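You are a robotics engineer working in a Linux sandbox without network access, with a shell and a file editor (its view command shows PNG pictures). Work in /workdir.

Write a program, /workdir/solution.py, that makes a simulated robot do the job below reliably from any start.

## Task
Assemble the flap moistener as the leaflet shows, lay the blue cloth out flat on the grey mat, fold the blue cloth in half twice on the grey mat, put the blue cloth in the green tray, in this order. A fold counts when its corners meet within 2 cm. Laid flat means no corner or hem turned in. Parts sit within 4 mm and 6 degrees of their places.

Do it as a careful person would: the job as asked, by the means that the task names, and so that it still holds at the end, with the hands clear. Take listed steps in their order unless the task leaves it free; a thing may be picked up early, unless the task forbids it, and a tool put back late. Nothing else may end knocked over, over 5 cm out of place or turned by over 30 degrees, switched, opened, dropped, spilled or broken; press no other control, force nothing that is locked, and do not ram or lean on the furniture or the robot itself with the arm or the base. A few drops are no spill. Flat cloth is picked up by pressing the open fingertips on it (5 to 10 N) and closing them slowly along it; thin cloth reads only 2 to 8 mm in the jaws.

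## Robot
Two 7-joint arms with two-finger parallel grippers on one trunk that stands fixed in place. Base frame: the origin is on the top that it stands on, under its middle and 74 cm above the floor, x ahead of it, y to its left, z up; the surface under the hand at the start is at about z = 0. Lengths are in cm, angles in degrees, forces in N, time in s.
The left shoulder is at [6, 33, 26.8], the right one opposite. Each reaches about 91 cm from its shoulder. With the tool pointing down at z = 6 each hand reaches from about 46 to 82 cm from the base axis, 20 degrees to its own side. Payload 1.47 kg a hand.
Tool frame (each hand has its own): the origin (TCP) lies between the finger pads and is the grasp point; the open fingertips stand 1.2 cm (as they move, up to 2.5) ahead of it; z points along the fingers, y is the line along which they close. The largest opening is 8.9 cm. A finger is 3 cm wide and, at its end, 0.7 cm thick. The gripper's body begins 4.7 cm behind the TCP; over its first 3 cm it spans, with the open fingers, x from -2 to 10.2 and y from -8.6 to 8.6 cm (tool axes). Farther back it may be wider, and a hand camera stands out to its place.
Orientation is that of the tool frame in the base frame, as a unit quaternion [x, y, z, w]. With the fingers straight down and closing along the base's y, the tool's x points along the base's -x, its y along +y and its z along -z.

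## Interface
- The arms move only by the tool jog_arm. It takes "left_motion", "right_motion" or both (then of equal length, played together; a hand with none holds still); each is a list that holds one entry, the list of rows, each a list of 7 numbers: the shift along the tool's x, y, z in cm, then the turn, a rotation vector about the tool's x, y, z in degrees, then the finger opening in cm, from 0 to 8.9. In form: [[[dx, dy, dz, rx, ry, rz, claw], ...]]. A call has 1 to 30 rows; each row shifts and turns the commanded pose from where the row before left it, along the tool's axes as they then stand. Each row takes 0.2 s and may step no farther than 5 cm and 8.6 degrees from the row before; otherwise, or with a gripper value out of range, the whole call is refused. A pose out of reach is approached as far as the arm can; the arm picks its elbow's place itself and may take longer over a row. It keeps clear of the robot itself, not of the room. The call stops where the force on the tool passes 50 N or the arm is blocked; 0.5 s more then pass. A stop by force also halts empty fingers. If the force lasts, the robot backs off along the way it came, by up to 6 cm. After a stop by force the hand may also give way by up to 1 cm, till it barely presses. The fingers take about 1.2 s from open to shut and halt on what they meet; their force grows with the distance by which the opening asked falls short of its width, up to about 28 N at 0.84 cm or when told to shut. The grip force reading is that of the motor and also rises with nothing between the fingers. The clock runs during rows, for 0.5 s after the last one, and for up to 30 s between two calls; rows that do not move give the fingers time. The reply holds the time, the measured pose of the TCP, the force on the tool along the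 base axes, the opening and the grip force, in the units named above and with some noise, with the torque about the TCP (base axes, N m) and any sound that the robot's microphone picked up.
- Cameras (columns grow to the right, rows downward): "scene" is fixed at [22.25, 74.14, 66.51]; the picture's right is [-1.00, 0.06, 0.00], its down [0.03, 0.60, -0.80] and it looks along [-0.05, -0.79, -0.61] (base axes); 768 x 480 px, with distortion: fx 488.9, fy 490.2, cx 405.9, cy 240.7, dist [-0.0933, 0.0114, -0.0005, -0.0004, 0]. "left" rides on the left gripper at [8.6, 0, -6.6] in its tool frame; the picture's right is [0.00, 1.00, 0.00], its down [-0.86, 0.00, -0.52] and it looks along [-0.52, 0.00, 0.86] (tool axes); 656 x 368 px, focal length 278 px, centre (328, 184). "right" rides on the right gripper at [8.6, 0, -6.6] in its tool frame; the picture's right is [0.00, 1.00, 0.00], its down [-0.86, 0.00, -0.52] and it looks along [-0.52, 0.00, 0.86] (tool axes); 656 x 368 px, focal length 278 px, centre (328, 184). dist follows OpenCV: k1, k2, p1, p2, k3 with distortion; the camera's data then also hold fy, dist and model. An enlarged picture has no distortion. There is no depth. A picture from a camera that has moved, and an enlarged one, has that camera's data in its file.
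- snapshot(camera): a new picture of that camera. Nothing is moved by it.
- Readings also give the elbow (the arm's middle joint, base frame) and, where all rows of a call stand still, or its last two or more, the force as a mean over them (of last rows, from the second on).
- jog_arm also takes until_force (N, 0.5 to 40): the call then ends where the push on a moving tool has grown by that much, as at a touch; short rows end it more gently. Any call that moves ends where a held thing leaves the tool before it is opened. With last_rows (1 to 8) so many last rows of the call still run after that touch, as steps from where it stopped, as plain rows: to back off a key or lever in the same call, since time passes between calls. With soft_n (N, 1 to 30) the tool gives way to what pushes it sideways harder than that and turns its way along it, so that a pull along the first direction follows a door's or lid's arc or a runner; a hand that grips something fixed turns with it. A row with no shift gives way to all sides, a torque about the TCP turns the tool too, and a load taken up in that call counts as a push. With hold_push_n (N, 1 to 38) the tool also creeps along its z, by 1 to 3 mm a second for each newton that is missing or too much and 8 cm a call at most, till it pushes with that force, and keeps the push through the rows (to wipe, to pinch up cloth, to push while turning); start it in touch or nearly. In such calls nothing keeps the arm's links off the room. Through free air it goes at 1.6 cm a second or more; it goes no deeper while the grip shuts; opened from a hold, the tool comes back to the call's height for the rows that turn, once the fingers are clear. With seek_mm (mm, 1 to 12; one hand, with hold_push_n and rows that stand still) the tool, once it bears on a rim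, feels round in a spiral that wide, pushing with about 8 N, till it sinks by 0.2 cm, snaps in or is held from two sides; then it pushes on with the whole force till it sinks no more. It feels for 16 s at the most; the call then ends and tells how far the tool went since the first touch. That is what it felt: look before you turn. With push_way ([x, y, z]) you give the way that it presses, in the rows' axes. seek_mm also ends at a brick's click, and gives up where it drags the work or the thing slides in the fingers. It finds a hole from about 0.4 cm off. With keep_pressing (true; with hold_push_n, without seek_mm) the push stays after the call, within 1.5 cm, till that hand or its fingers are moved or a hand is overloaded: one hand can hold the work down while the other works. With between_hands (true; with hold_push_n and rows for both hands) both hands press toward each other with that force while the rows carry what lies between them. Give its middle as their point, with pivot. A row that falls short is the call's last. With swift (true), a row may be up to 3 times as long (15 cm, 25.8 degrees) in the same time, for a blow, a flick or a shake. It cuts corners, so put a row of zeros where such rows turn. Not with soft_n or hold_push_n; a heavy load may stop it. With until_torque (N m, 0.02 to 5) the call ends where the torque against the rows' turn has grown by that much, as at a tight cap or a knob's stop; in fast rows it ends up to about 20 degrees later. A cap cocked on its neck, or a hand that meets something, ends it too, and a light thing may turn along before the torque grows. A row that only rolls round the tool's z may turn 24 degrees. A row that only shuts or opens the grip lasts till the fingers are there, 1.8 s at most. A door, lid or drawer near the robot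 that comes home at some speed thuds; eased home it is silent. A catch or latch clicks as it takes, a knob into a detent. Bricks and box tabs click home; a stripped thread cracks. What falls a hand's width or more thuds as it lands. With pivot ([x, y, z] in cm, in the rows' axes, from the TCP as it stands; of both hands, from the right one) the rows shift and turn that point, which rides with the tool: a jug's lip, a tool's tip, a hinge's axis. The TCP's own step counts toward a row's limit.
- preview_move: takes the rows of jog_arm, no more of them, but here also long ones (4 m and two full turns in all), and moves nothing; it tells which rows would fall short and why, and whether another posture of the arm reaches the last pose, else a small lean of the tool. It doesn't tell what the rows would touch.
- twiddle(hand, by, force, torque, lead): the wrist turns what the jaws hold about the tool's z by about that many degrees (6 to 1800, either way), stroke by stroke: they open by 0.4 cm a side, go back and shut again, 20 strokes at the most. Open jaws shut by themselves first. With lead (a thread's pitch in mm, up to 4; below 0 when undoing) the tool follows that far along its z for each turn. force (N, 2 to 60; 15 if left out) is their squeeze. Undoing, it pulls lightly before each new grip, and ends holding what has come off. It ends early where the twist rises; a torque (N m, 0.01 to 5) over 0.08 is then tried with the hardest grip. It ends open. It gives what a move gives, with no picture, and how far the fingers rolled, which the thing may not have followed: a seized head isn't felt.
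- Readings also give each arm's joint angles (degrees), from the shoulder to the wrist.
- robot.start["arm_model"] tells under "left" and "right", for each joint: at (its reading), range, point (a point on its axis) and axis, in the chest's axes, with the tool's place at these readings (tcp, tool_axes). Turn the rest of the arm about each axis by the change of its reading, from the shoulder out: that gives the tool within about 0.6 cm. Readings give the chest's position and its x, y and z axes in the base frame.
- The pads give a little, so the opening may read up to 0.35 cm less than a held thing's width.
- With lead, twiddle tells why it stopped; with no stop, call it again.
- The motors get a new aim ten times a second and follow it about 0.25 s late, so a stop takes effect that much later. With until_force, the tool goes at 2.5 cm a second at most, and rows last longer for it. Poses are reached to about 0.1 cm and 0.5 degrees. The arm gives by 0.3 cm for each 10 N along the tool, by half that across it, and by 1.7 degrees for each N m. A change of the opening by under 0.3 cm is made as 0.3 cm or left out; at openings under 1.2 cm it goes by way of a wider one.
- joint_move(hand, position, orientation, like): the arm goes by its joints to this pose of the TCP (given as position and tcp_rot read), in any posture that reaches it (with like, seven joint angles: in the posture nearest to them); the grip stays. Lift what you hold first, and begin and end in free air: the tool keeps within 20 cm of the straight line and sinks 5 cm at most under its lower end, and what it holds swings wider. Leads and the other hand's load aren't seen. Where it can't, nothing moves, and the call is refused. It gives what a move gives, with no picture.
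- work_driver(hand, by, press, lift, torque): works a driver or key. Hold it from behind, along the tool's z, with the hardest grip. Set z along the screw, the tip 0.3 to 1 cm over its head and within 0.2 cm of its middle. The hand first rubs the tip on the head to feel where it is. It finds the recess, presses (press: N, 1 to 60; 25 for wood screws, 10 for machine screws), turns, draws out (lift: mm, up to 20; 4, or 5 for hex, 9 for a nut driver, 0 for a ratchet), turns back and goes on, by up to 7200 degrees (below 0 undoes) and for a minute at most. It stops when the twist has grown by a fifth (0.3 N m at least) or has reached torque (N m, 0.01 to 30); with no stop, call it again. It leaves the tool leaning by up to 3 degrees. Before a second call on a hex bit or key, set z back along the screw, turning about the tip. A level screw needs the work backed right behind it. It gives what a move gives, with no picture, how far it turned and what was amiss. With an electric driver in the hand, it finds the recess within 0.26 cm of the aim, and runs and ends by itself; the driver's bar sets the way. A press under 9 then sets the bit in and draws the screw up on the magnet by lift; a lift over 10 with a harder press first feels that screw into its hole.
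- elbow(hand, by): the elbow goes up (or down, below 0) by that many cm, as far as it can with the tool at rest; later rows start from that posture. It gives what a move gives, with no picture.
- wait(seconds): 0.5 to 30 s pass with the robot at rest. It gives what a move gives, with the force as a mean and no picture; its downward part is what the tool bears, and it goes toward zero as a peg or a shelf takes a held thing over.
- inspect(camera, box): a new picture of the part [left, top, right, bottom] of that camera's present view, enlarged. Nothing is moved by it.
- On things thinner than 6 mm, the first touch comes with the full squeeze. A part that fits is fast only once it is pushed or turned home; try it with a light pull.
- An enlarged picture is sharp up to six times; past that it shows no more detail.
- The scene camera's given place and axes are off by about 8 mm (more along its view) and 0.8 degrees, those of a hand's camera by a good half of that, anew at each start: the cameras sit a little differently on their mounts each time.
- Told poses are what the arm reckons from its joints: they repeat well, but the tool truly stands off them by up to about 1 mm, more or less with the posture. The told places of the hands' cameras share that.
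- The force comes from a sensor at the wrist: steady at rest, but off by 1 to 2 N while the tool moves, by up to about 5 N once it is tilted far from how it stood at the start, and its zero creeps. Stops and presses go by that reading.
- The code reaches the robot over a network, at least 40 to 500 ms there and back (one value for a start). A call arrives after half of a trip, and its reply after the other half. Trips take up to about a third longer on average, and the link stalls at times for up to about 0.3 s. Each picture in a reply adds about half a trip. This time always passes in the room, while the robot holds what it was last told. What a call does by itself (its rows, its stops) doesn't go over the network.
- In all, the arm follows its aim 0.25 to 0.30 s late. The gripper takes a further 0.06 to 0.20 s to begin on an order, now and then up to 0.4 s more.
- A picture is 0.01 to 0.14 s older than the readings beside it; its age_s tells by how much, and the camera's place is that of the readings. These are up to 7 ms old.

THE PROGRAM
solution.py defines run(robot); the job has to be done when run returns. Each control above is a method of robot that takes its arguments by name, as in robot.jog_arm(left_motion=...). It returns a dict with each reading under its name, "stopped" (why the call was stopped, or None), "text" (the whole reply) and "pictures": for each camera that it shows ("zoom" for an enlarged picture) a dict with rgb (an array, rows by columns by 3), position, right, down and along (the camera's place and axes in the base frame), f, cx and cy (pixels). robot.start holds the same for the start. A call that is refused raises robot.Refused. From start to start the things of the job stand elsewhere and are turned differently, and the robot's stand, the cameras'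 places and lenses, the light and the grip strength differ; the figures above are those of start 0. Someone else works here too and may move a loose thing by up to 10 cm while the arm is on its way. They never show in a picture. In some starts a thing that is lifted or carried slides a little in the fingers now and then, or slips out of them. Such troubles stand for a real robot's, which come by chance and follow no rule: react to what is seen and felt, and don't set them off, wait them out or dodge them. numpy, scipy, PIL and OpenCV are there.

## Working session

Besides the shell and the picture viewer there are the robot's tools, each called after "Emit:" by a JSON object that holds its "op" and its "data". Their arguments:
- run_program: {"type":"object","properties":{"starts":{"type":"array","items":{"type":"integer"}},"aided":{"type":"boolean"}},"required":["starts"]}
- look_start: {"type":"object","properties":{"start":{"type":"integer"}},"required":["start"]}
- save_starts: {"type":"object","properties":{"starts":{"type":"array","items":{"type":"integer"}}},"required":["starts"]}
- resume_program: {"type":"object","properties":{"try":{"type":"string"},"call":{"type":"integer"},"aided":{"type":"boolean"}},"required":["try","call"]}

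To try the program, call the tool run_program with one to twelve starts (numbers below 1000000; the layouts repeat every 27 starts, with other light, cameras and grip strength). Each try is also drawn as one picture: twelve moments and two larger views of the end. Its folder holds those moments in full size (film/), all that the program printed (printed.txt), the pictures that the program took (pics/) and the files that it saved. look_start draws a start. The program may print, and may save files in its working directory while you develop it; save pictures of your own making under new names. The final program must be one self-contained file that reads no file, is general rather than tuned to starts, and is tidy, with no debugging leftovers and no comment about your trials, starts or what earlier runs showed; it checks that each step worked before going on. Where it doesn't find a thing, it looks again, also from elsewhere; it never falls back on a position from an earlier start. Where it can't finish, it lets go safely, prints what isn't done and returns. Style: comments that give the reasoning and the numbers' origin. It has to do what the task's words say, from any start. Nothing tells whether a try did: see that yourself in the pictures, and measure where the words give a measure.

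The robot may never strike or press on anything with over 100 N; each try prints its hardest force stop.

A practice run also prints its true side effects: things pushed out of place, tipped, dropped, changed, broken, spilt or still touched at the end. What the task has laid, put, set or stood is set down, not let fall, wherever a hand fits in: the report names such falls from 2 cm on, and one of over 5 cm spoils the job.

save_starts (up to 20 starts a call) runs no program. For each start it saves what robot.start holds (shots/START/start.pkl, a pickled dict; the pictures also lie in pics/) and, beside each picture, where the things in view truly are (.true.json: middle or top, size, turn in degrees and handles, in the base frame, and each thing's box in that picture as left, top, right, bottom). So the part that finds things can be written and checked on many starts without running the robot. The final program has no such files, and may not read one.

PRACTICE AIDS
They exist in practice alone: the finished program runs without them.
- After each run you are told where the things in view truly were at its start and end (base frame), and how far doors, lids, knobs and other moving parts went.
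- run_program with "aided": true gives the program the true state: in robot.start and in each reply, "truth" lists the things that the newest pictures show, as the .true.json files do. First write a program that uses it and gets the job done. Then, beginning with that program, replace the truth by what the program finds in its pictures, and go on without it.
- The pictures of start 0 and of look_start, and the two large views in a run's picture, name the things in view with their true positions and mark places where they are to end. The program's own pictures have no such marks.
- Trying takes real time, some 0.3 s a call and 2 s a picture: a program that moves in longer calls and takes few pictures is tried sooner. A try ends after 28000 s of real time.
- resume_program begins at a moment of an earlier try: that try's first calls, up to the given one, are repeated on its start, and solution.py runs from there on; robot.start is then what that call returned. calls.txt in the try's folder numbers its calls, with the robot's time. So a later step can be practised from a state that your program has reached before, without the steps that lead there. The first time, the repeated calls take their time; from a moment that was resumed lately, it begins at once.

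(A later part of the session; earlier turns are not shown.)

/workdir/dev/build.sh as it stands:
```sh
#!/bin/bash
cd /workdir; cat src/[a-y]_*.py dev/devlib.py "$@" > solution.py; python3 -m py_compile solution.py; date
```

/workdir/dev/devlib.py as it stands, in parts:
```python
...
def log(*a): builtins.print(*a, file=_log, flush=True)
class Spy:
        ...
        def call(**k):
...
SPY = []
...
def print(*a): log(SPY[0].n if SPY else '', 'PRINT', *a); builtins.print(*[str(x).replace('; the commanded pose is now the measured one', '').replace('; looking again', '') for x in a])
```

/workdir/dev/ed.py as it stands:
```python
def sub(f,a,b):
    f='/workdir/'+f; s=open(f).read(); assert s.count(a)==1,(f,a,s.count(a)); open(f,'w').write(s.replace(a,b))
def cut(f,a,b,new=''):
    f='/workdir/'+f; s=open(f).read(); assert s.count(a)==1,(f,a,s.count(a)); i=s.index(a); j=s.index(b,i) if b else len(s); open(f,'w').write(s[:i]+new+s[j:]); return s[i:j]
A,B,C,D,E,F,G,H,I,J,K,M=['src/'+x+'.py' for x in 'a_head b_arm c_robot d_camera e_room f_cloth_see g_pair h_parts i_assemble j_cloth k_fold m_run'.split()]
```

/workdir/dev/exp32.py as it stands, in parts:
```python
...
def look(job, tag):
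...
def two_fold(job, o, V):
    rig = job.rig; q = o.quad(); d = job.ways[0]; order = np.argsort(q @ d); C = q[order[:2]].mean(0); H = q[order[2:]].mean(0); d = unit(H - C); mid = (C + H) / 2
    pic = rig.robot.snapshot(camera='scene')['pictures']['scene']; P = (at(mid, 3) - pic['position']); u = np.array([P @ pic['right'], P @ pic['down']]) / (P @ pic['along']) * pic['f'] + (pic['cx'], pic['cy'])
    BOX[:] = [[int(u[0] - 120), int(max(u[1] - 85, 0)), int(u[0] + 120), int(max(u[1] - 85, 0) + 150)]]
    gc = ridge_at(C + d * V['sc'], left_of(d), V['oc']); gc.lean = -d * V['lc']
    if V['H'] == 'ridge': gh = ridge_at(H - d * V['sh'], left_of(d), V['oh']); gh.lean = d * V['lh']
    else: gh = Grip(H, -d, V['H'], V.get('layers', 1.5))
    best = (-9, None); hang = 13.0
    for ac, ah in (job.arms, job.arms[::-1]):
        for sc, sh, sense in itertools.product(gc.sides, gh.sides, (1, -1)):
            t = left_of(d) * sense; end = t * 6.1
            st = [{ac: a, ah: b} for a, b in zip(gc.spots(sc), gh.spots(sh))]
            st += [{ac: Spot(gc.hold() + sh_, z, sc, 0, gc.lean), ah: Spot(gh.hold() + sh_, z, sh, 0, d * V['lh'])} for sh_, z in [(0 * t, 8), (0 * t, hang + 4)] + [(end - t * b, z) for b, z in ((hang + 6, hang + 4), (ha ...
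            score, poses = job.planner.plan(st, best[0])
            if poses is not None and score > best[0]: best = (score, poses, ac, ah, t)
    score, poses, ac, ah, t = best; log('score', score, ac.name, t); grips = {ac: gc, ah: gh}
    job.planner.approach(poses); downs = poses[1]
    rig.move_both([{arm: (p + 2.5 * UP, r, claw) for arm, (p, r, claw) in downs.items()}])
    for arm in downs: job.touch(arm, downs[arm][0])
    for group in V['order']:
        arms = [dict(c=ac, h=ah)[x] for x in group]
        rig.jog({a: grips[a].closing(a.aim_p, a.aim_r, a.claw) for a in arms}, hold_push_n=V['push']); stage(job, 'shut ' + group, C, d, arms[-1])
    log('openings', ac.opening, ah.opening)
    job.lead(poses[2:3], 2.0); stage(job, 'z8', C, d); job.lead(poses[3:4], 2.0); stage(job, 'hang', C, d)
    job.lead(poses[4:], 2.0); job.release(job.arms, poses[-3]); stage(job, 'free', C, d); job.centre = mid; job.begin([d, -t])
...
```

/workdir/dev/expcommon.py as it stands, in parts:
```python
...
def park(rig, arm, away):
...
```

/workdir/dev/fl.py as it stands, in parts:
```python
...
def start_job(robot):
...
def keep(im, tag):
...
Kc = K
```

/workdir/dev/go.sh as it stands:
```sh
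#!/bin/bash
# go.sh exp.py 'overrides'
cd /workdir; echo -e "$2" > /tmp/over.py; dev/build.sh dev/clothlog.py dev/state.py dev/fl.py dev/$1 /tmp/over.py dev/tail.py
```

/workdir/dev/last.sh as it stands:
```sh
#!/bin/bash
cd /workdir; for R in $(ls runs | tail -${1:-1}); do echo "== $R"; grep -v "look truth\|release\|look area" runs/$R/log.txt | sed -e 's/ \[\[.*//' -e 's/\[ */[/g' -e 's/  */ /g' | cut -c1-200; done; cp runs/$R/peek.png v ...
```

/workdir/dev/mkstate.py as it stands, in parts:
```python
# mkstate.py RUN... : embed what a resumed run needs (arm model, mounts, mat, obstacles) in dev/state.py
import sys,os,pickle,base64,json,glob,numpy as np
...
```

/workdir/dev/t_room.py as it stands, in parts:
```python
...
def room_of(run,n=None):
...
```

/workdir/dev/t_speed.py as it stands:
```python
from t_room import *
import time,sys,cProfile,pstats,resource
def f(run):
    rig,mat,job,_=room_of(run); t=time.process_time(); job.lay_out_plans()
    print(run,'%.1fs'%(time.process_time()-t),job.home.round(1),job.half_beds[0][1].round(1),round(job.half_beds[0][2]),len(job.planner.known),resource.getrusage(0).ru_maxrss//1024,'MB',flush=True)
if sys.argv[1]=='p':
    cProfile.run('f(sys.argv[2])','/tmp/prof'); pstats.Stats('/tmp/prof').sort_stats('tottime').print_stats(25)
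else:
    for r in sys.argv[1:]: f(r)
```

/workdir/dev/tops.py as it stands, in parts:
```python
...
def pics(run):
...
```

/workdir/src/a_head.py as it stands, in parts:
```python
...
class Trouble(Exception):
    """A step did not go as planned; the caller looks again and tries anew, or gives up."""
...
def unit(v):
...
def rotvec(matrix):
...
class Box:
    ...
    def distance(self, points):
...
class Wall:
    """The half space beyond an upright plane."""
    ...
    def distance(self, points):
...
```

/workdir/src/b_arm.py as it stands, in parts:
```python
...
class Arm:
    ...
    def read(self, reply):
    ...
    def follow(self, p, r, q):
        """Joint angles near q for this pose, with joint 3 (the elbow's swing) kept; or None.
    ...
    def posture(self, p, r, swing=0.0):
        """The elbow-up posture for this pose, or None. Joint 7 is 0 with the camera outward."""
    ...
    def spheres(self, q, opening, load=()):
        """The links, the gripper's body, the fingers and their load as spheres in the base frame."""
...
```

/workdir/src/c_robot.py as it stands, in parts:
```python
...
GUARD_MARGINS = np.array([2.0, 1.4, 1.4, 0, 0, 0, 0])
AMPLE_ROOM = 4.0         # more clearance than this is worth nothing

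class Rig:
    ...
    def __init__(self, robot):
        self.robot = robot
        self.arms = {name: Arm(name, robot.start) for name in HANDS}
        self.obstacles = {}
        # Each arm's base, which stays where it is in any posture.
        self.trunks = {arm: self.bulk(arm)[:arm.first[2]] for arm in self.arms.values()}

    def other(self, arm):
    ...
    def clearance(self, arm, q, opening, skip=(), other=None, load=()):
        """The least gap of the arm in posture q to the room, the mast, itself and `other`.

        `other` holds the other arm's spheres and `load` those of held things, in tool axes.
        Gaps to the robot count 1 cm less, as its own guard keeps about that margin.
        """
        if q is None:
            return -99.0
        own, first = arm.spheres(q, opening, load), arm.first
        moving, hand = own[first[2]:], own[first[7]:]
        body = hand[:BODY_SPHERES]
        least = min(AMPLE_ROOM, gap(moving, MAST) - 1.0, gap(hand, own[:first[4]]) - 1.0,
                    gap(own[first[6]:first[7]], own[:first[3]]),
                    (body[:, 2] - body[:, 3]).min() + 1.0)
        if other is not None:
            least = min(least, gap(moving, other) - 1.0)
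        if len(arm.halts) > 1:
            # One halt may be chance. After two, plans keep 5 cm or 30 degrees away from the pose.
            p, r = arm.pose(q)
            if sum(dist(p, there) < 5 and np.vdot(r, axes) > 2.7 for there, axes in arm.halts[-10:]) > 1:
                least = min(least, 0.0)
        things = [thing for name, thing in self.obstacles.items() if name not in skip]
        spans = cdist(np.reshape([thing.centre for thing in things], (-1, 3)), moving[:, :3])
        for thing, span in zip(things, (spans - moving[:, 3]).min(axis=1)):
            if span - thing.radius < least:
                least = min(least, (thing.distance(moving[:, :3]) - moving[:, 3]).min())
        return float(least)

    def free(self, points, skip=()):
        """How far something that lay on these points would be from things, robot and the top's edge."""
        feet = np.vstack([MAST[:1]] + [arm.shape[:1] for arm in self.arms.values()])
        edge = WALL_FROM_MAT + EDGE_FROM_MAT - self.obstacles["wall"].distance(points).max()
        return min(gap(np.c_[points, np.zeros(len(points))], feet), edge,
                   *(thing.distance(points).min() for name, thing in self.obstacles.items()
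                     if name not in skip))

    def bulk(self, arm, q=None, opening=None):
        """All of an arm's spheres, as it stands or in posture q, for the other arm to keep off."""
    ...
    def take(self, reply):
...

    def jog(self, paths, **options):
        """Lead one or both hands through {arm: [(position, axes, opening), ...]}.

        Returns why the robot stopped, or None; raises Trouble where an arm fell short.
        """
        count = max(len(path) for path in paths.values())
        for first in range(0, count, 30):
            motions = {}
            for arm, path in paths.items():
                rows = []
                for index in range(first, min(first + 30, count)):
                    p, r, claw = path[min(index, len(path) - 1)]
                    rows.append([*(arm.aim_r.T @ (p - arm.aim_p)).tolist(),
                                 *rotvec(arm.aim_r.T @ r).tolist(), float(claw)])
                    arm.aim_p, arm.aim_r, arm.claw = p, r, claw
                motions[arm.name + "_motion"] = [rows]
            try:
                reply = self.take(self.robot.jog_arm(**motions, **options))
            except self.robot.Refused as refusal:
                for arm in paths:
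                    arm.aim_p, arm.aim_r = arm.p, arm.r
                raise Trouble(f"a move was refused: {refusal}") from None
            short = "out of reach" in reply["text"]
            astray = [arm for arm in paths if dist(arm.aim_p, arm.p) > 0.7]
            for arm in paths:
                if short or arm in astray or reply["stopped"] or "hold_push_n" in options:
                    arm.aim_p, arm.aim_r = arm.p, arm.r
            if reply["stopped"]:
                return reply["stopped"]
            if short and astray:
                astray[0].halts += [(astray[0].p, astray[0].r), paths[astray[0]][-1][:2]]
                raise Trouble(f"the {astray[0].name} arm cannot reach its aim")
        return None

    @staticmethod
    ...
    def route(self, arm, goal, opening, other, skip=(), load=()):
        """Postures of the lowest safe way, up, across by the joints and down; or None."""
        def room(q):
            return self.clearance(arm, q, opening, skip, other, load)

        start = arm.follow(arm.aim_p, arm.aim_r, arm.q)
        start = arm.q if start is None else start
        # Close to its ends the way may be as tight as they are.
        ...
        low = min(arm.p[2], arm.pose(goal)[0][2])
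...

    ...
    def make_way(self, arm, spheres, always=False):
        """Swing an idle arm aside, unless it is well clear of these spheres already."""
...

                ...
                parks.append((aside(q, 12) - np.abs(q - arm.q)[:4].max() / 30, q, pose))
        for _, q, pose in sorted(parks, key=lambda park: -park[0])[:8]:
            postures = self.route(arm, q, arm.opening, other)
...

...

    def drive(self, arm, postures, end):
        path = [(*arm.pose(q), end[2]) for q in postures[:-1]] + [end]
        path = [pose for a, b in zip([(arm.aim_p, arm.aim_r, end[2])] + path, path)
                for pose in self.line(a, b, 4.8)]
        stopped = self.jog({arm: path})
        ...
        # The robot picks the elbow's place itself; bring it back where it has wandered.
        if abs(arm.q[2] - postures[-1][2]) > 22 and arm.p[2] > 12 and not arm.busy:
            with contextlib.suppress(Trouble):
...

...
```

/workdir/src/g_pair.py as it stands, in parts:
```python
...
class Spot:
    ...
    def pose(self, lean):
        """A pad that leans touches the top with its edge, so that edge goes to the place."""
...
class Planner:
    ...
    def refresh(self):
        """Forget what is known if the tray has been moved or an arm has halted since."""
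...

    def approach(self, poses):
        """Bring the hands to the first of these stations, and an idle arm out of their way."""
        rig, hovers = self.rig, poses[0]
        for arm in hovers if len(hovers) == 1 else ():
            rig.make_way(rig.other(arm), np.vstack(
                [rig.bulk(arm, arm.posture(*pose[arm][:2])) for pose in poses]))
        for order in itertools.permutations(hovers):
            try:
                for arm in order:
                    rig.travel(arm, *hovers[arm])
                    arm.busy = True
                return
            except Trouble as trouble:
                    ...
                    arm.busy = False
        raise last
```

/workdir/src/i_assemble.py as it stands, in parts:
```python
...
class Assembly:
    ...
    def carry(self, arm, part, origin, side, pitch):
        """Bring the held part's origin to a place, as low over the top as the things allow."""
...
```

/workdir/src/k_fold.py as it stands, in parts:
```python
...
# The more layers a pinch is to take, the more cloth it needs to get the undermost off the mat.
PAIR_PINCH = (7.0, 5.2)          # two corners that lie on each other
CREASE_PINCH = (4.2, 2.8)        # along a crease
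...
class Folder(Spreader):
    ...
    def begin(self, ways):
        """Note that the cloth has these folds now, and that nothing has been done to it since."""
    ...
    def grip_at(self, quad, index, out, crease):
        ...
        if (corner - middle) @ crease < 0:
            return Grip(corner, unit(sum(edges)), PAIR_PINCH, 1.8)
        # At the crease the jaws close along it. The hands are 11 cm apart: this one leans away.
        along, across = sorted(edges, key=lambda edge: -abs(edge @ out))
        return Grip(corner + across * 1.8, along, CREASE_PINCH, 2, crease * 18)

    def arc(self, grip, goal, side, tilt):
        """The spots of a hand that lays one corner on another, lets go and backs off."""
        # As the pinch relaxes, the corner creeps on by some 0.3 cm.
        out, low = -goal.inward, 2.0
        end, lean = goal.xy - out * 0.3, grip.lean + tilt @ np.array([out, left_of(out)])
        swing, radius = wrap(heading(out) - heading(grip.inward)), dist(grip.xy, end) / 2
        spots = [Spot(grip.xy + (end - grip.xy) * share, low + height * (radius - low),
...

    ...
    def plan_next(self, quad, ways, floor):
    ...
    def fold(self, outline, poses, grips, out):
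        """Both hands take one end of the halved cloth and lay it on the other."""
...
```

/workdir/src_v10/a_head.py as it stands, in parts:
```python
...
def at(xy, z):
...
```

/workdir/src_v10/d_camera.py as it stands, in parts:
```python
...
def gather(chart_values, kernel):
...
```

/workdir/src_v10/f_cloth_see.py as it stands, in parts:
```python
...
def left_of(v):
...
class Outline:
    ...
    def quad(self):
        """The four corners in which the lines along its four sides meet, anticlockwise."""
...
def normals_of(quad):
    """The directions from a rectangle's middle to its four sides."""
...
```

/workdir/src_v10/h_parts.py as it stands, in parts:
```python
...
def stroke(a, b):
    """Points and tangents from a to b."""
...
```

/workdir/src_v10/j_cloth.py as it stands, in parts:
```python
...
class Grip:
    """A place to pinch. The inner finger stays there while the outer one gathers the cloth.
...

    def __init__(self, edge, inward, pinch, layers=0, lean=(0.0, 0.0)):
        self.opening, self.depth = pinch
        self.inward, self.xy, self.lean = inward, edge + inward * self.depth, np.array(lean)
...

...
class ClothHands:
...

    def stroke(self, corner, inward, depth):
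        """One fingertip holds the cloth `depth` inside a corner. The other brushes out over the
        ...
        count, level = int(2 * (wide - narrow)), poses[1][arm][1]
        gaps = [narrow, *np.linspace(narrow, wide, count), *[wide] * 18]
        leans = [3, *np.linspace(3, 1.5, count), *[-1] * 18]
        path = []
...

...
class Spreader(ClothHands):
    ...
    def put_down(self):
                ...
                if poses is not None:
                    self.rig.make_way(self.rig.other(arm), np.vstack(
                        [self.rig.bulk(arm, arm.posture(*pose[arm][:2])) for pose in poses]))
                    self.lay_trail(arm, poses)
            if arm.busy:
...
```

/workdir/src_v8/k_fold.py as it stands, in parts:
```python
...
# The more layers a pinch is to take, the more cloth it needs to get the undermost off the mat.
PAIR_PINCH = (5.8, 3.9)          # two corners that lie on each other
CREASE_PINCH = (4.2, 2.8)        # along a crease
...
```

```bash
cd /workdir/dev; python3 - <<'EOF'
from ed import *
sub(C,'''        self.obstacles = {}
''','''        self.obstacles = {"wall": Wall((200, 0), (1, 0))}      # far off, until it has been found
''')
sub(C,'''                    (body[:, 2] - body[:, 3]).min() + 1.0)
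''','''                    (body[:, 2] - body[:, 3]).min() + 1.0,
                    self.elbow_room(arm, own) - 2.0 - max(q[3] - 160, 0) / 2)
''')
sub(C,'''        Gaps to the robot count 1 cm less, as its own guard keeps about that margin.
''','''        Gaps to the robot count 1 cm less, as its own guard keeps about that margin. The elbow
        needs more room at the wall: the robot swings it aside, most of all when it is fully bent.
''')
sub(C,'''    def free(self''','''    def elbow_room(self, arm, own):
        """How far the upper arm and the forearm, among an arm's spheres, are from the wall."""
        elbow = own[arm.first[2]:arm.first[5]]
        return (self.obstacles["wall"].distance(elbow[:, :3]) - elbow[:, 3]).min()

    def free(self''')
cut(C,'''    def jog(self, paths''','''            try:
                reply = self.take(self.robot.jog_arm''','''    def raise_elbow(self, arm):
        with contextlib.suppress(self.robot.Refused):
            self.take(self.robot.elbow(hand=arm.name, by=25))

    def mind_elbow(self, arm, path):
        """How many of these rows may be run before the elbow's place has to be checked again.

        The robot picks that place without regard to the wall, and lets it wander by up to
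        0.6 cm a row and 7 cm a call. So near the wall it is raised to its place every few rows.
        """
        def rooms(q):
            found = []
            for p, r, _ in path:
                near = arm.follow(p, r, q)
                q = q if near is None else near
                found.append(self.elbow_room(arm, arm.spheres(q, 0.0)))
            return np.array(found)

        room, upright = rooms(arm.q), arm.posture(arm.p, arm.r)
        if room.min() < 7 and upright is not None and rooms(upright).min() > room.min() + 1:
            self.raise_elbow(arm)
            room = rooms(arm.q)
        if room[:2].min() < min(self.elbow_room(arm, arm.spheres(arm.q, 0.0)) - 0.2, 0.3):
            arm.halts += [path[0][:2]] * 2
            raise Trouble(f"the {arm.name} elbow would touch the wall")
        tight = np.flatnonzero(room < np.minimum(1 + 0.6 * np.arange(len(path)), 7))
        return max(tight[0], 2) if len(tight) else len(path)

    def jog(self, paths, **options):
        """Lead one or both hands through {arm: [(position, axes, opening), ...]}.

        Returns why the robot stopped, or None; raises Trouble where an arm fell short.
        """
        count = max(map(len, paths.values()))
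        paths = {arm: path + path[-1:] * (count - len(path)) for arm, path in paths.items()}
        while any(paths.values()):
            count, motions = 30, {}
            for arm, path in paths.items() if "hold_push_n" not in options else ():
                safe = self.mind_elbow(arm, path[:30])
                count = count if options else min(count, safe)
            for arm, path in paths.items():
                rows = []
                for p, r, claw in path[:count]:
                    rows.append([*(arm.aim_r.T @ (p - arm.aim_p)).tolist(),
                                 *rotvec(arm.aim_r.T @ r).tolist(), float(claw)])
                    arm.aim_p, arm.aim_r, arm.claw = p, r, claw
                motions[arm.name + "_motion"] = [rows]
''')
sub(C,'''                raise Trouble(f"the {astray[0].name} arm cannot reach its aim")
''','''                raise Trouble(f"the {astray[0].name} arm cannot reach its aim")
            paths = {arm: path[count:] for arm, path in paths.items()}
''')
sub(C,'''        start = arm.follow(arm.aim_p, arm.aim_r, arm.q)
''','''        start = (arm.posture(arm.aim_p, arm.aim_r) if abs(arm.q[2]) > FAR_SWUNG else
                 arm.follow(arm.aim_p, arm.aim_r, arm.q))
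''')
sub(C,'''AMPLE_ROOM = ''','''FAR_SWUNG = 65.0         # an elbow that the robot has swung farther is raised before a long way
AMPLE_ROOM = ''')
sub(C,'''    def drive(self, arm, postures, end):
''','''    def drive(self, arm, postures, end):
        if abs(arm.q[2]) > FAR_SWUNG:
            self.raise_elbow(arm)
''')
sub(C,'''        if abs(arm.q[2] - postures[-1][2]) > 22 and arm.p[2] > 12 and not arm.busy:''','''        off = np.abs(arm.q - postures[-1])
        if (off[2] > 22 or off.max() > 90) and arm.p[2] > 12 and not arm.busy:''')
sub(C,'''key=lambda park: -park[0])[:8]:''','''key=lambda park: -park[0]):''')
sub(G,'''        for arm in hovers if len(hovers) == 1 else ():
            rig.make_way(rig.other(arm), np.vstack(
                [rig.bulk(arm, arm.posture(*pose[arm][:2])) for pose in poses]))
        for order in itertools.permutations(hovers):
            try:
                for arm in order:
''','''        for order in itertools.permutations(hovers):
            try:
                if len(order) == 1:
                    self.clear_for(order[0], poses)
                for arm in order:
''')
sub(G,'''        raise last
''','''        for arm, hover in hovers.items():
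            arm.halts.append(hover[:2])
        raise last
''')
sub(G,'''    def approach(self, poses):''','''    def clear_for(self, arm, poses):
        """Swing the other arm out of this one's way through these stations."""
        rig = self.rig
        rig.make_way(rig.other(arm), np.vstack(
            [rig.bulk(arm, arm.posture(*pose[arm][:2])) for pose in poses]))

    def approach(self, poses):''')
sub(J,'''                    self.rig.make_way(self.rig.other(arm), np.vstack(
                        [self.rig.bulk(arm, arm.posture(*pose[arm][:2])) for pose in poses]))
''','''                    self.planner.clear_for(arm, poses)
''')
EOF
grep -n '"wall"' ../src/*.py | cut -c1-140; grep -n "rig.jog(\|self.jog(" ../src/[c-i]*.py | cut -c1-150
OMP_NUM_THREADS=1 python3 t_speed.py 074_start6 074_start22 074_start12 074_start25 074_start8; python3 show.py 3 0.6 071_start20:467,461 074_start12:522 074_start17:239 074_start24:271 074_start26:284 | tail -1
```

```text
../src/c_robot.py:13:        self.obstacles = {"wall": Wall((200, 0), (1, 0))}      # far off, until it has been found
../src/c_robot.py:55:        return (self.obstacles["wall"].distance(elbow[:, :3]) - elbow[:, 3]).min()
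../src/c_robot.py:60:        edge = WALL_FROM_MAT + EDGE_FROM_MAT - self.obstacles["wall"].distance(points).max()
../src/j_cloth.py:294:        back = self.rig.obstacles["wall"].normal
../src/c_robot.py:172:        return self.jog({arm: self.line((arm.aim_p, arm.aim_r, claw), end, step)}, **options)
../src/c_robot.py:183:        return self.jog(paths, **options)
../src/c_robot.py:329:        stopped = self.jog({arm: path})
../src/i_assemble.py:400:        rig.jog({arm: [(arm.aim_p, arm.aim_r, opening)]})
../src/i_assemble.py:453:        rig.jog({arm: [(arm.aim_p, arm.aim_r, part.width + part.spare)]})
074_start6 27.2s [23.  8.] [23.   2.4] 135 44697 143 MB
074_start22 29.1s [ 23.5 -16. ] [ 19.3 -14.6] 135 51981 150 MB
074_start12 28.7s [ 23.5 -16.1] [ 19.3 -14.7] -45 56355 154 MB
074_start25 26.5s [ 23.5 -13.2] [ 19.2 -14.6] 135 53632 154 MB
074_start8 22.3s [ 23.4 -16.1] [ 19.1 -14.7] -45 46406 154 MB
```

View /workdir/view/a.png

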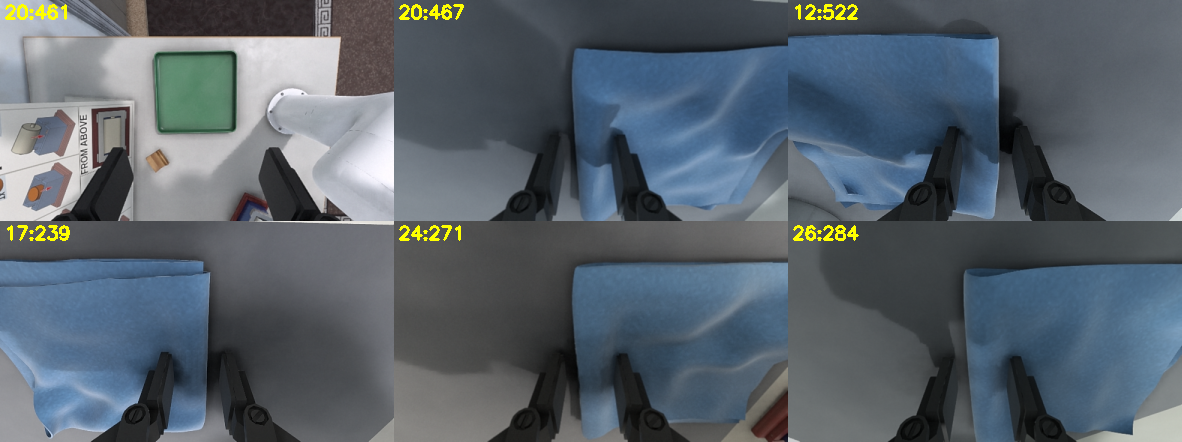

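```bash
cd /workdir/dev; grep -n "def resumed" -A22 state.py | cut -c1-170 | grep -v "^.*b64\|^.*STATE" | head -30; grep -n "job.begin\|job.look\|start_job" exp32.py | head -4 | cut -c1-200; python3 - <<'EOF'
from ed import *
sub(K,'PAIR_PINCH = (7.0, 5.2) ','PAIR_PINCH = (5.8, 3.9) ')
sub(K,'''        # As the pinch relaxes, the corner creeps on by some 0.3 cm.
        out, low = -goal.inward, 2.0
        end, lean = goal.xy - out * 0.3, grip.lean + tilt @ np.array([out, left_of(out)])''','''        out, low = -goal.inward, 2.0
        end = goal.xy + out * grip.beyond
        lean = grip.lean + tilt @ np.array([out, left_of(out)])''')
sub(K,'''            return Grip(corner, unit(sum(edges)), PAIR_PINCH, 1.8)''','''            return Grip(corner, unit(sum(edges)), PAIR_PINCH, 1.8, beyond=BEYOND[0])''')
sub(K,'''CREASE_PINCH, 2, crease * 18)''','''CREASE_PINCH, 2, crease * 18, BEYOND[1])''')
sub(K,'''AMPLE = ''','''BEYOND = [0.4, 0.1]
AMPLE = ''')
sub(J,'''layers=0, lean=(0.0, 0.0)):
        self.opening, self.depth = pinch''','''layers=0, lean=(0.0, 0.0), beyond=0.0):
        (self.opening, self.depth), self.beyond = pinch, beyond''')
sub(J,'''        for arm in downs:
            self.gather(''','''        for arm in sorted(downs, key=lambda arm: grips[arm].depth):
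            self.gather(''')
sub(J,'''    def stroke(self, corner, inward, depth):''','''    def stroke(self, corner, inward, depth, rest=18):''')
sub(J,"*[wide] * 18]","*[wide] * rest]"); sub(J,"*[-1] * 18]","*[-1] * rest]")
EOF
cat > exp33.py <<'EOF'
V = dict(rests=(18, 100), tray=(18,))
def offs(job, tag):
    job.rig.robot.snapshot(camera='scene'); k = Kc(); w = np.array(job.ways); D = np.linalg.norm(k[:, None] - k[None], axis=2); X = np.linalg.norm(k[:, None, :2] - k[None, :, :2], axis=2)
    log('  @@', tag, 'D %.1f xy %.1f' % (D.max(), X.max()), *['(%.1f %.1f z%.1f)' % (*(w @ (c[:2] - k[:, :2].mean(0))), c[2]) for c in k])
def peek(job, tag):
    o = job.look(22, 0.7 + 0.4 * job.carried); job.ways = [max(normals_of(o.quad()), key=lambda n: n @ old) for old in job.ways]
    keep(cv2.imdecode(SPY[0].pics[-1]['pic']['png'], 1)[..., ::-1], tag); offs(job, tag); return o
def run(robot):
    job = start_job(robot); job.planner.refresh(); k = Kc(); o = job.look(29.9, 0.4)
    job.begin([max(normals_of(o.quad()), key=lambda n: n @ (k[:, :2].mean(0) - o.centre))]); job.was_on_mat = True
    job.fold(o, *job.plan_next(o.quad(), job.ways, -2.5)[1:]); o = peek(job, 'folded')
    def strokes(rests):
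        nonlocal o
        for rest in rests:
            c = max(o.quad(), key=lambda c: c @ sum(job.ways)); job.stroke(c + V.get('out', 0) * unit(c - o.centre), unit(o.centre - c), V.get('depth', 7.5), rest); o = peek(job, 'stroke %d' % rest)
    strokes(V['rests'])
    job.carry(o, *job.plan_next(o.quad(), job.ways, -2.5)[1:]); o = peek(job, 'tray')
    strokes(V['tray'])
EOF
./go.sh exp33.py ""
```

```text
5:def resumed(robot):
6-    robot = Spy(robot); now = robot.wait(seconds=0.5); eye = robot.snapshot(camera='scene')['pictures']['scene']['position']
14-    pickle.dump({n: (type(o).__name__, o.__dict__) for n, o in rig.obstacles.items()}, open('room.pkl', 'wb'))
8:    n = len(job.ways); o = job.look((34, 29.9, 22)[n], (0.2, 0.4, 0.7)[n]); q = o.quad(); job.ways = [max(normals_of(q), key=lambda normal: normal @ old) for old in job.ways]
35:    job.lead(poses[5:], 2.0); stage(job, 'laid', C, d, arm); job.release([arm], poses[-3]); stage(job, 'free', C, d); job.centre = mid; job.begin([d, -t])
37:    job = start_job(robot); log(V); t = SPY[0].T['blue cloth']; job.centre = np.array(t['centre'][:2]); job.begin([unit(Kc()[:, :2].mean(0) - job.centre)])
67:    job.lead(poses[4:], 2.0); job.release(job.arms, poses[-3]); stage(job, 'free', C, d); job.centre = mid; job.begin([d, -t])
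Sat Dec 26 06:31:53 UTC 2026
```

Emit:
{"op": "resume_program", "data": {"try": "074_start17", "call": 204, "aided": true}}

```text
start 17: the program ran to its end; ended at 412 s after 2 calls; force stops 0; side effects: none; picture: runs/083_start17/film.png
truly, at the start (base frame, cm): moistener foot middle [10.7, -11.5, 0.8], turned -59.0 degrees; blue well middle [28.2, -19.4, 2.6], turned -13.0 degrees; felt wick middle [41.9, -30.9, 0.9], turned -46.0 degrees; white roller middle [28.2, -30.2, 2.2], turned 11.0 degrees; steel collar middle [39.4, -18.7, 0.6], turned -66.0 degrees; blue cloth middle [27.2, 13.6, 2.4], its own corners [[25.1, 16.6, 0.1], [24.3, 3.1, 0.2], [23.0, 14.8, 4.7], [25.2, 24.0, 0.1]], 21% lying open; moistener leaflet middle [60.9, -22.1, 13.3], turned -101.0 degrees; green tray middle [27.2, -48.7, 1.1], turned -82.0 degrees; roller chock middle [28.3, -30.2, 0.6], turned -79.0 degrees
truly, at the end (base frame, cm): moistener foot middle [10.7, -11.5, 0.8], turned -59.0 degrees; blue well middle [10.7, -11.5, 3.6], turned -59.0 degrees; white roller middle [10.6, -11.4, 5.2], turned 31.0 degrees; steel collar middle [10.6, -11.5, 6.0], turned -59.0 degrees; blue cloth middle [35.9, 8.1, 0.3], its own corners [[42.0, 22.1, 0.1], [42.1, 21.7, 1.0], [42.8, -6.2, 0.2], [42.2, -6.2, 0.1]], 50% lying open; grey mat top [28.3, 14.0, 0.0], turned -90.0 degrees; yellow t-shirt middle [28.8, 49.4, 5.2], its own corners (two of the hem, then the upper outer ends) [[38.5, 52.5, 4.9], [38.2, 46.0, 5.5], [31.6, 43.8, 5.0], [31.0, 55.0, 5.0]], the middle of its top edge [38.7, 49.5, 4.7], 28% lying open; folded yellow t-shirt middle [30.6, 48.8, 3.0], turned -89.0 degrees; folded yellow t-shirt middle [30.1, 49.2, 1.0], turned -91.0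 degrees; moistener leaflet middle [60.9, -22.1, 13.3], turned -101.0 degrees
EXC AttributeError("'Wall' object has no attribute 'centre'")
```

```bash
cd /workdir/dev; ./last.sh 1
```

```text
== 083_start17
Kc(); o = job.look(29.9, 0.4)
 ~~~~~~~~^^^^^^^^^^^
 File "solution.py", line 3283, in g
 t0 = time.process_time(); r = f(self, *a, **k); m = show(self, a, r)
 ~^^^^^^^^^^^^^^^
 File "solution.py", line 2367, in look
 views.insert(0, self.masked(self.rig.look_down(
 ~~~~~~~~~~~~~~~~~~^
 area, distance, size < 30 and not views, views[0].pose()[0] if views else None)))
 ^^^^^^^^^^^^^^^^^^^^^^^^^^^^^^^^^^^^^^^^^^^^^^^^^^^^^^^^^^^^^^^^^^^^^^^^^^^^^^^
 File "solution.py", line 743, in look_down
 room = self.clearance(arm, q, FULL_OPEN, (), other)
 File "solution.py", line 399, in clearance
 self.elbow_room(arm, own) - 2.0 - max(q[3] - 160, 0) / 2)
 ~~~~~~~~~~~~~~~^^^^^^^^^^
 File "solution.py", line 417, in elbow_room
 return (self.obstacles["wall"].distance(elbow[:, :3]) - elbow[:, 3]).min()
 ~~~~~~~~~~~~~~~~~~~~~~~~~~~~~~~^^^^^^^^^^^^^^
 File "solution.py", line 113, in distance
 return (self.centre - points)[:, :2] @ self.normal
 ^^^^^^^^^^^
AttributeError: 'Wall' object has no attribute 'centre'

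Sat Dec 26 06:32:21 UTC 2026cp: cannot stat 'runs/083_start17/peek.png': No such file or directory
```

```bash
cd /workdir/dev; grep -n "__dict__" mkstate.py | cut -c1-250; python3 - <<'EOF'
import re
for f in ('mkstate.py','state.py'):
    s=open(f).read()
    t=s.replace("o.__dict__ = d;","o.__dict__ = d; d.setdefault('radius', np.inf if c == 'Wall' else np.linalg.norm(d.get('half', 0))); 'xy' in d and d.setdefault('centre', at(d['xy'], 0));")
    print(f,t!=s); open(f,'w').write(t)
EOF
python3 -c "
from t_room import *
rig,mat,job,_=room_of('074_start17'); print({k:(o.centre.round(),getattr(o,'half',0)) for k,o in rig.obstacles.items()})"; sed -n 172,205p ../src/e_room.py
```

```text
23:        for n, (c, d) in STATE['room'].items(): o = globals()[c].__new__(globals()[c]); o.__dict__.update(d); rig.obstacles[n] = o
25:    pickle.dump({n: (type(o).__name__, o.__dict__) for n, o in rig.obstacles.items()}, open('room.pkl', 'wb'))
mkstate.py False
state.py False
{'wall': (array([77., 14.,  0.]), 0), 'leaflet': (array([ 60., -22.,  13.]), array([21.5,  9.7, 13.2])), 'shirts': (array([30., 50.,  4.]), array([11.2, 10.5,  3.5])), 'tray': (array([ 27., -49.,   1.]), array([11.4, 11.9,  1.1])), 'chock': (array([ 28., -31.,   1.]), array([2.8, 2.8, 0.6])), 'foot': (array([ 11., -11.,   1.]), array([5.6, 4. , 0.8])), 'well': (array([ 11., -11.,   3.]), array([4.2, 2.8, 3.1])), 'wick': (array([ 11., -11.,   2.]), array([2. , 2. , 1.6])), 'roller': (array([ 11., -11.,   4.]), array([4.4, 1.9, 3.6])), 'collar': (array([ 11., -11.,   3.]), array([4.9, 3.1, 3.2]))}
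    mirror = np.diag([1, -arm.mirror, 1])
    return mirror @ p, mirror @ r @ mirror, FULL_OPEN


def survey(rig):
    """Look all round, calibrate the cameras and note the room. Returns the mat and the views."""
    arms, views = list(rig.arms.values()), []
    rig.move_both([{arm: (at(arm.p, max(arm.p[2], 37)), arm.r, FULL_OPEN) for arm in arms}], 4.5)
    homes = {arm: arm.posture(*survey_pose(arm, 12, 0)[:2]) for arm in arms}
    for arm in sorted(arms, key=lambda a: -gap(rig.bulk(a, homes[a]), rig.bulk(rig.other(a)))):
        rig.repose(arm, homes[arm])
    for turns in (((12, 0), (12, 80), (30, 60), (42, 0), (30, -60), (12, -80)),
                  ((0, -40), (25, -100), (25, 0), (0, 40), (25, 110))):
        for pitch, spin in turns:
            rig.move_both([{arm: survey_pose(arm, pitch, spin) for arm in arms}], 4.5)
            views += [rig.look(arm) for arm in arms]
        mat = find_mat(views)
        if mat is not None:
            mat, doubt = calibrate(views, mat)
            leaflet = find_leaflet(views)
            if leaflet is not None and max(doubt.values()) < 0.25:
                break
    else:
        raise Trouble("the mat or the leaflet is not to be seen")
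    back = way(mat[2] + 90) * np.sign(way(mat[2] + 90) @ leaflet.axes[:2, 1])
    rig.obstacles.update(leaflet=leaflet, wall=Wall(mat[:2] + back * WALL_FROM_MAT, back))
    for view in views:
        hide_leaflet(view, leaflet)
    shirts = patch(views, yellowness, 0.5, 3.5, 80)
    if shirts is not None:
        rig.obstacles["shirts"] = shirts
    return mat, views
```

```bash
cd /workdir/dev; python3 - <<'EOF'
for f in ('mkstate.py','state.py'):
    s=open(f).read()
    t=s.replace("o.__dict__.update(d); rig","o.__dict__.update(d); d = o.__dict__; d.setdefault('radius', np.inf if c == 'Wall' else np.linalg.norm(d.get('half', 0))); 'xy' in d and d.setdefault('centre', at(d['xy'], 0)); rig")
    print(f,t!=s); open(f,'w').write(t)
EOF
./go.sh exp33.py ""
```

```text
mkstate.py True
state.py True
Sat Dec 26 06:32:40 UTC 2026
```

Emit:
{"op": "resume_program", "data": {"try": "074_start17", "call": 204, "aided": true}}

```text
start 17: the program ran to its end; ended at 565 s after 67 calls; force stops 0; side effects: none; picture: runs/084_start17/film.png
truly, at the start (base frame, cm): moistener foot middle [10.7, -11.5, 0.8], turned -59.0 degrees; blue well middle [28.2, -19.4, 2.6], turned -13.0 degrees; felt wick middle [41.9, -30.9, 0.9], turned -46.0 degrees; white roller middle [28.2, -30.2, 2.2], turned 11.0 degrees; steel collar middle [39.4, -18.7, 0.6], turned -66.0 degrees; blue cloth middle [27.2, 13.6, 2.4], its own corners [[25.1, 16.6, 0.1], [24.3, 3.1, 0.2], [23.0, 14.8, 4.7], [25.2, 24.0, 0.1]], 21% lying open; moistener leaflet middle [60.9, -22.1, 13.3], turned -101.0 degrees; green tray middle [27.2, -48.7, 1.1], turned -82.0 degrees; roller chock middle [28.3, -30.2, 0.6], turned -79.0 degrees
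truly, at the end (base frame, cm): moistener foot middle [10.7, -11.5, 0.8], turned -59.0 degrees; blue well middle [10.7, -11.5, 3.6], turned -59.0 degrees; white roller middle [10.6, -11.4, 5.2], turned 31.0 degrees; steel collar middle [10.6, -11.5, 6.0], turned -59.0 degrees; blue cloth middle [26.9, -48.1, 0.8], its own corners [[31.7, -40.0, 0.5], [31.8, -39.8, 0.6], [31.9, -39.5, 1.4], [33.0, -41.9, 1.7]], 27% lying open; grey mat top [28.3, 14.0, 0.0], turned -90.0 degrees; green tray top [27.2, -48.7, 0.4], turned -82.0 degrees; yellow t-shirt middle [28.8, 49.4, 5.2], its own corners (two of the hem, then the upper outer ends) [[38.5, 52.5, 4.9], [38.2, 46.0, 5.5], [31.6, 43.8, 5.0], [31.0, 55.0, 5.0]], the middle of its top edge [38.7, 49.5, 4.7], 28% lying open; folded yellow t-shirt middle [30.6, 48.8, 3.0], turned -89.0 degrees; folded yellow t-shirt middle [30.1, 49.2, 1.0], turned -91.0 degrees; green tray middle [27.2, -48.7, 1.1], turned -82.0 degrees; roller chock middle [28.3, -30.2, 0.6], turned -79.0 degrees
```

```bash
cd /workdir/dev; ./last.sh 1
```

```text
== 084_start17
15 pinch l 0.29 r 0.59 
 @@ folded D 2.9 xy 2.9 (0.4 0.3 z0.1) (0.5 -0.1 z1.0) (0.7 0.8 z2.2) (-1.6 -1.0 z1.8)
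 @@ stroke 18 D 1.8 xy 1.4 (-0.2 -0.2 z0.1) (0.4 0.0 z0.1) (0.5 0.5 z0.9) (-0.6 -0.4 z1.6)
 @@ stroke 100 D 1.7 xy 1.3 (-0.2 -0.2 z0.1) (0.3 0.0 z0.1) (0.4 0.5 z0.7) (-0.5 -0.4 z1.5)
51 pinch r 0.29 
 @@ tray D 2.9 xy 2.7 (-0.2 0.5 z0.6) (-0.3 0.5 z1.3) (-0.0 0.8 z2.0) (0.6 -1.9 z2.0)
 @@ stroke 18 D 2.7 xy 2.6 (-0.3 0.4 z0.5) (-0.2 0.5 z0.6) (-0.0 0.8 z1.4) (0.6 -1.7 z1.7)
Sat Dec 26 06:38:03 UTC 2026
```

View /workdir/view/a.png

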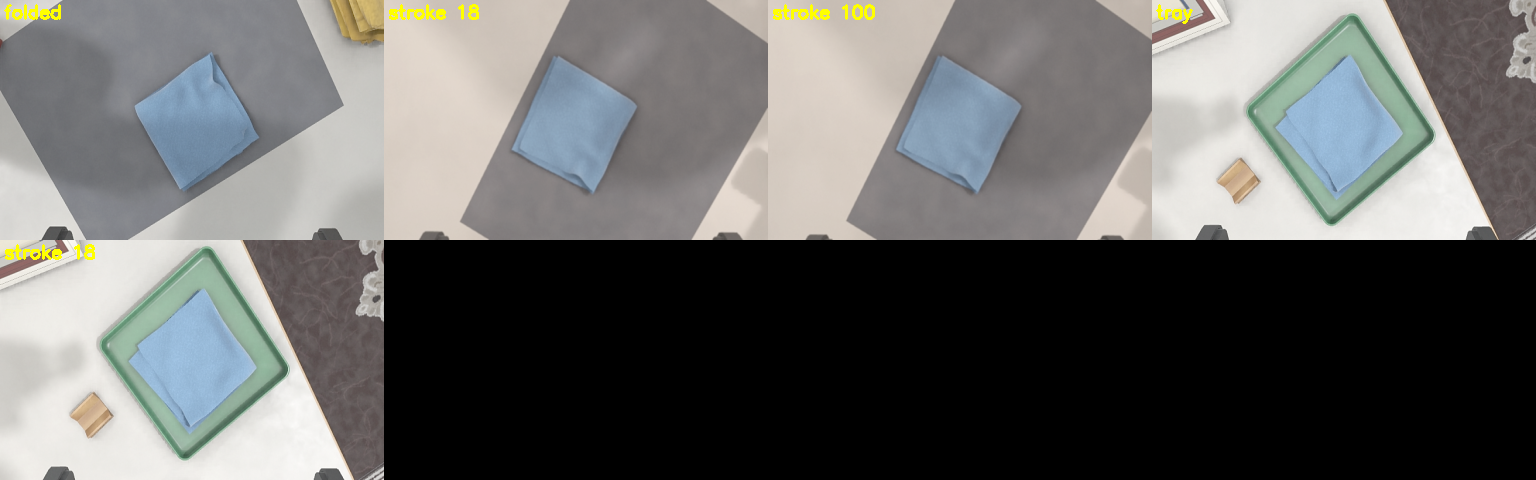

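```bash
cd /workdir; sed -n '46,58p' runs/084_start17/spy.txt | cut -c1-150; sed -n 1,200p dev/exp27.py | cut -c1-220 | head -30
```

```text
46 190 519.2 jog_arm {} L13 p[31.83, 48.08, 35.82] f[-0.2, 0.1, -0.1] o8.89 q[-44, -34, 9, 126, 5, 88, -6]
47 192 523.3 jog_arm {} R17 p[36.22, 9.47, 11.22] f[0.4, -0.4, 1.0] o3.52 q[37, 18, 17, 114, -7, 48, 57]
48 193 524.5 jog_arm {} R3 p[36.1, 9.34, 4.77] f[-0.3, -0.1, 0.7] o3.52 q[38, 24, 16, 118, -9, 36, 58]
49 197 527.0 jog_arm {'until_force': 3} R11 p[36.14, 9.37, 2.75] f[0.4, 0.0, 1.8] o3.52 q[38, 27, 15, 118, -10, 33, 59] stopped in row 9 (right hand):
50 197  snapshot {'camera': 'right'}
51 209 530.6 jog_arm {'hold_push_n': 8} R12 p[36.31, 11.11, 3.29] f[1.3, 1.6, 10.2] o0.29 q[34, 26, 19, 121, -5, 24, 54]
52 218 533.2 jog_arm {} R10 p[35.84, 18.06, 17.33] f[0.5, -0.2, 0.4] o0.29 q[45, 27, 18, 90, -9, 64, 62]
53 230 537.5 jog_arm {} R18 p[24.52, -33.14, 21.18] f[0.5, -0.1, 0.4] o0.29 q[16, -65, -13, 164, -12, 81, 4]
54 250 542.8 jog_arm {} R24 p[27.71, -53.82, 3.75] f[-1.2, 5.3, 9.0] o0.29 q[16, -15, -67, 161, -30, 28, -31]
55 256 545.2 jog_arm {} R1 p[27.73, -53.83, 3.79] f[0.6, -0.2, 0.5] o2.99 q[16, -15, -66, 161, -30, 28, -31]
56 258 546.7 jog_arm {} R1 p[27.62, -53.92, 7.57] f[0.5, -0.2, 0.5] o3.81 q[7, -26, -57, 160, -34, 40, -26]
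57 259 549.3 jog_arm {} R10 p[22.5, -46.78, 36.62] f[0.4, -0.1, 0.5] o8.84 q[-17, -76, -10, 149, -13, 82, 7]
58 260  inspect {'camera': 'right', 'box': [140, 43, 510, 251]}
def to_tray(job, outline, V):
    quad, best = outline.quad(), (-3, None); middle = quad.mean(axis=0); a, b = job.ways; tray = job.rig.obstacles['tray']
    out = {'K': a + b, 'O': -a - b, 'C2': -b, 'C1': -a}[V['hold']]; n = 2 if V['hold'][0] == 'C' else 1
    corner = quad[np.argsort(-quad @ out)[:n]].mean(axis=0); half = dist(middle, corner)
    grip = Grip(corner + a * V.get('o', 0), unit(middle - corner), V['p'], V['layers']); hang = 2 * half - V['p'][1]; run = V.get('run', 1)
    for arm, toward, side in itertools.product(job.arms, range(45 * (n == 1), 360, 90), grip.sides):
        onward = way(heading(tray.axes[:, 0]) + toward); swing = wrap(heading(onward) - heading(-grip.inward))
        end = tray.centre[:2] + onward * (half - V['p'][1] + V.get('on', 0)) + way(heading(a) + swing) * V.get('o', 0)
        take = [*grip.spots(side), Spot(grip.xy + grip.inward * 1, 5, side), Spot(grip.xy + grip.inward * hang * 0.6, hang + 4, side)]
        lay = [Spot(end - onward * back, z, side + swing, 0, onward * V.get('t', 0) * t) for back, z, t in ((hang + run, hang + 6, 0), (hang + run - 0.5, hang + 1.5, 0), (0.55 * hang + run / 2, 0.7 * hang, 0.4), (2, 5, 0
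        if V.get('brush'):
            rim = 10.7 + (end - tray.centre[:2]) @ onward
            lay = [Spot(end - onward * back, z, side + swing) for back, z in ((rim + 5, hang + 7), (rim + 4, hang + V['brush']), (rim - 3, hang + V['brush'] - 1), (0.5 * hang, 0.6 * hang), (2, 4), (0, V['z']))]
        plans = [job.planner.plan([{arm: spot} for spot in spots], best[0]) for spots in (take, lay)]
        score = min(plans[0][0], plans[1][0]) - abs(swing) / 400
        if score > best[0]: best = (score, plans[0][1], plans[1][1], arm, onward, swing)
    if best[1] is None: raise Trouble('no plan 3')
    _, take, lay, arm, onward, swing = best; log('score', best[0], arm.name, swing)
    job.pinch({arm: grip}, take, outline); job.lead(take[2:3], 2.0); peek(job, 'lift', arm); job.lead(take[3:], 2.0); peek(job, 'hang', arm, 9)
    load = np.array([(x, 0, z, 2.0) for x in (-6, 0, 6) for z in (hang / 2, hang + 1)])
    job.rig.travel(arm, *lay[0][arm], load=load); job.lead(lay[1:], 1.5); job.release([arm]); job.centre = tray.centre[:2]
    job.ways = turned(job.ways, swing); job.carried = True
SC = {}; PEEKS = []
def peek(job, tag, arm, below=1):
    robot = job.rig.robot; job.rig.look(arm); keep(cv2.imdecode(SPY[0].pics[-1]['pic']['png'], 1)[..., ::-1], tag); return rel(job, tag)
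    if not SC: SC.update(robot._r.snapshot(camera='scene')['pictures']['scene'])
    d = at(arm.tips(), max(arm.tips()[2] - below, 1.5)) - SC['position']; u = SC['cx'] + SC['f'] * (d @ SC['right']) / (d @ SC['along']); v = SC['cy'] + SC['f'] * (d @ SC['down']) / (d @ SC['along'])
    r = robot.inspect(camera='scene', box=[int(u - 80), int(v - 60), int(u + 80), int(v + 60)]); keep(r['pictures']['zoom']['rgb'], tag); tc(tag)
def keep(im, tag):
    im = cv2.resize((255 * (im[..., ::-1] / 255.) ** 0.6).astype(np.uint8), (320, 240), interpolation=cv2.INTER_AREA); cv2.putText(im, tag, (4, 18), 0, 0.6, (0, 255, 255), 2)
```

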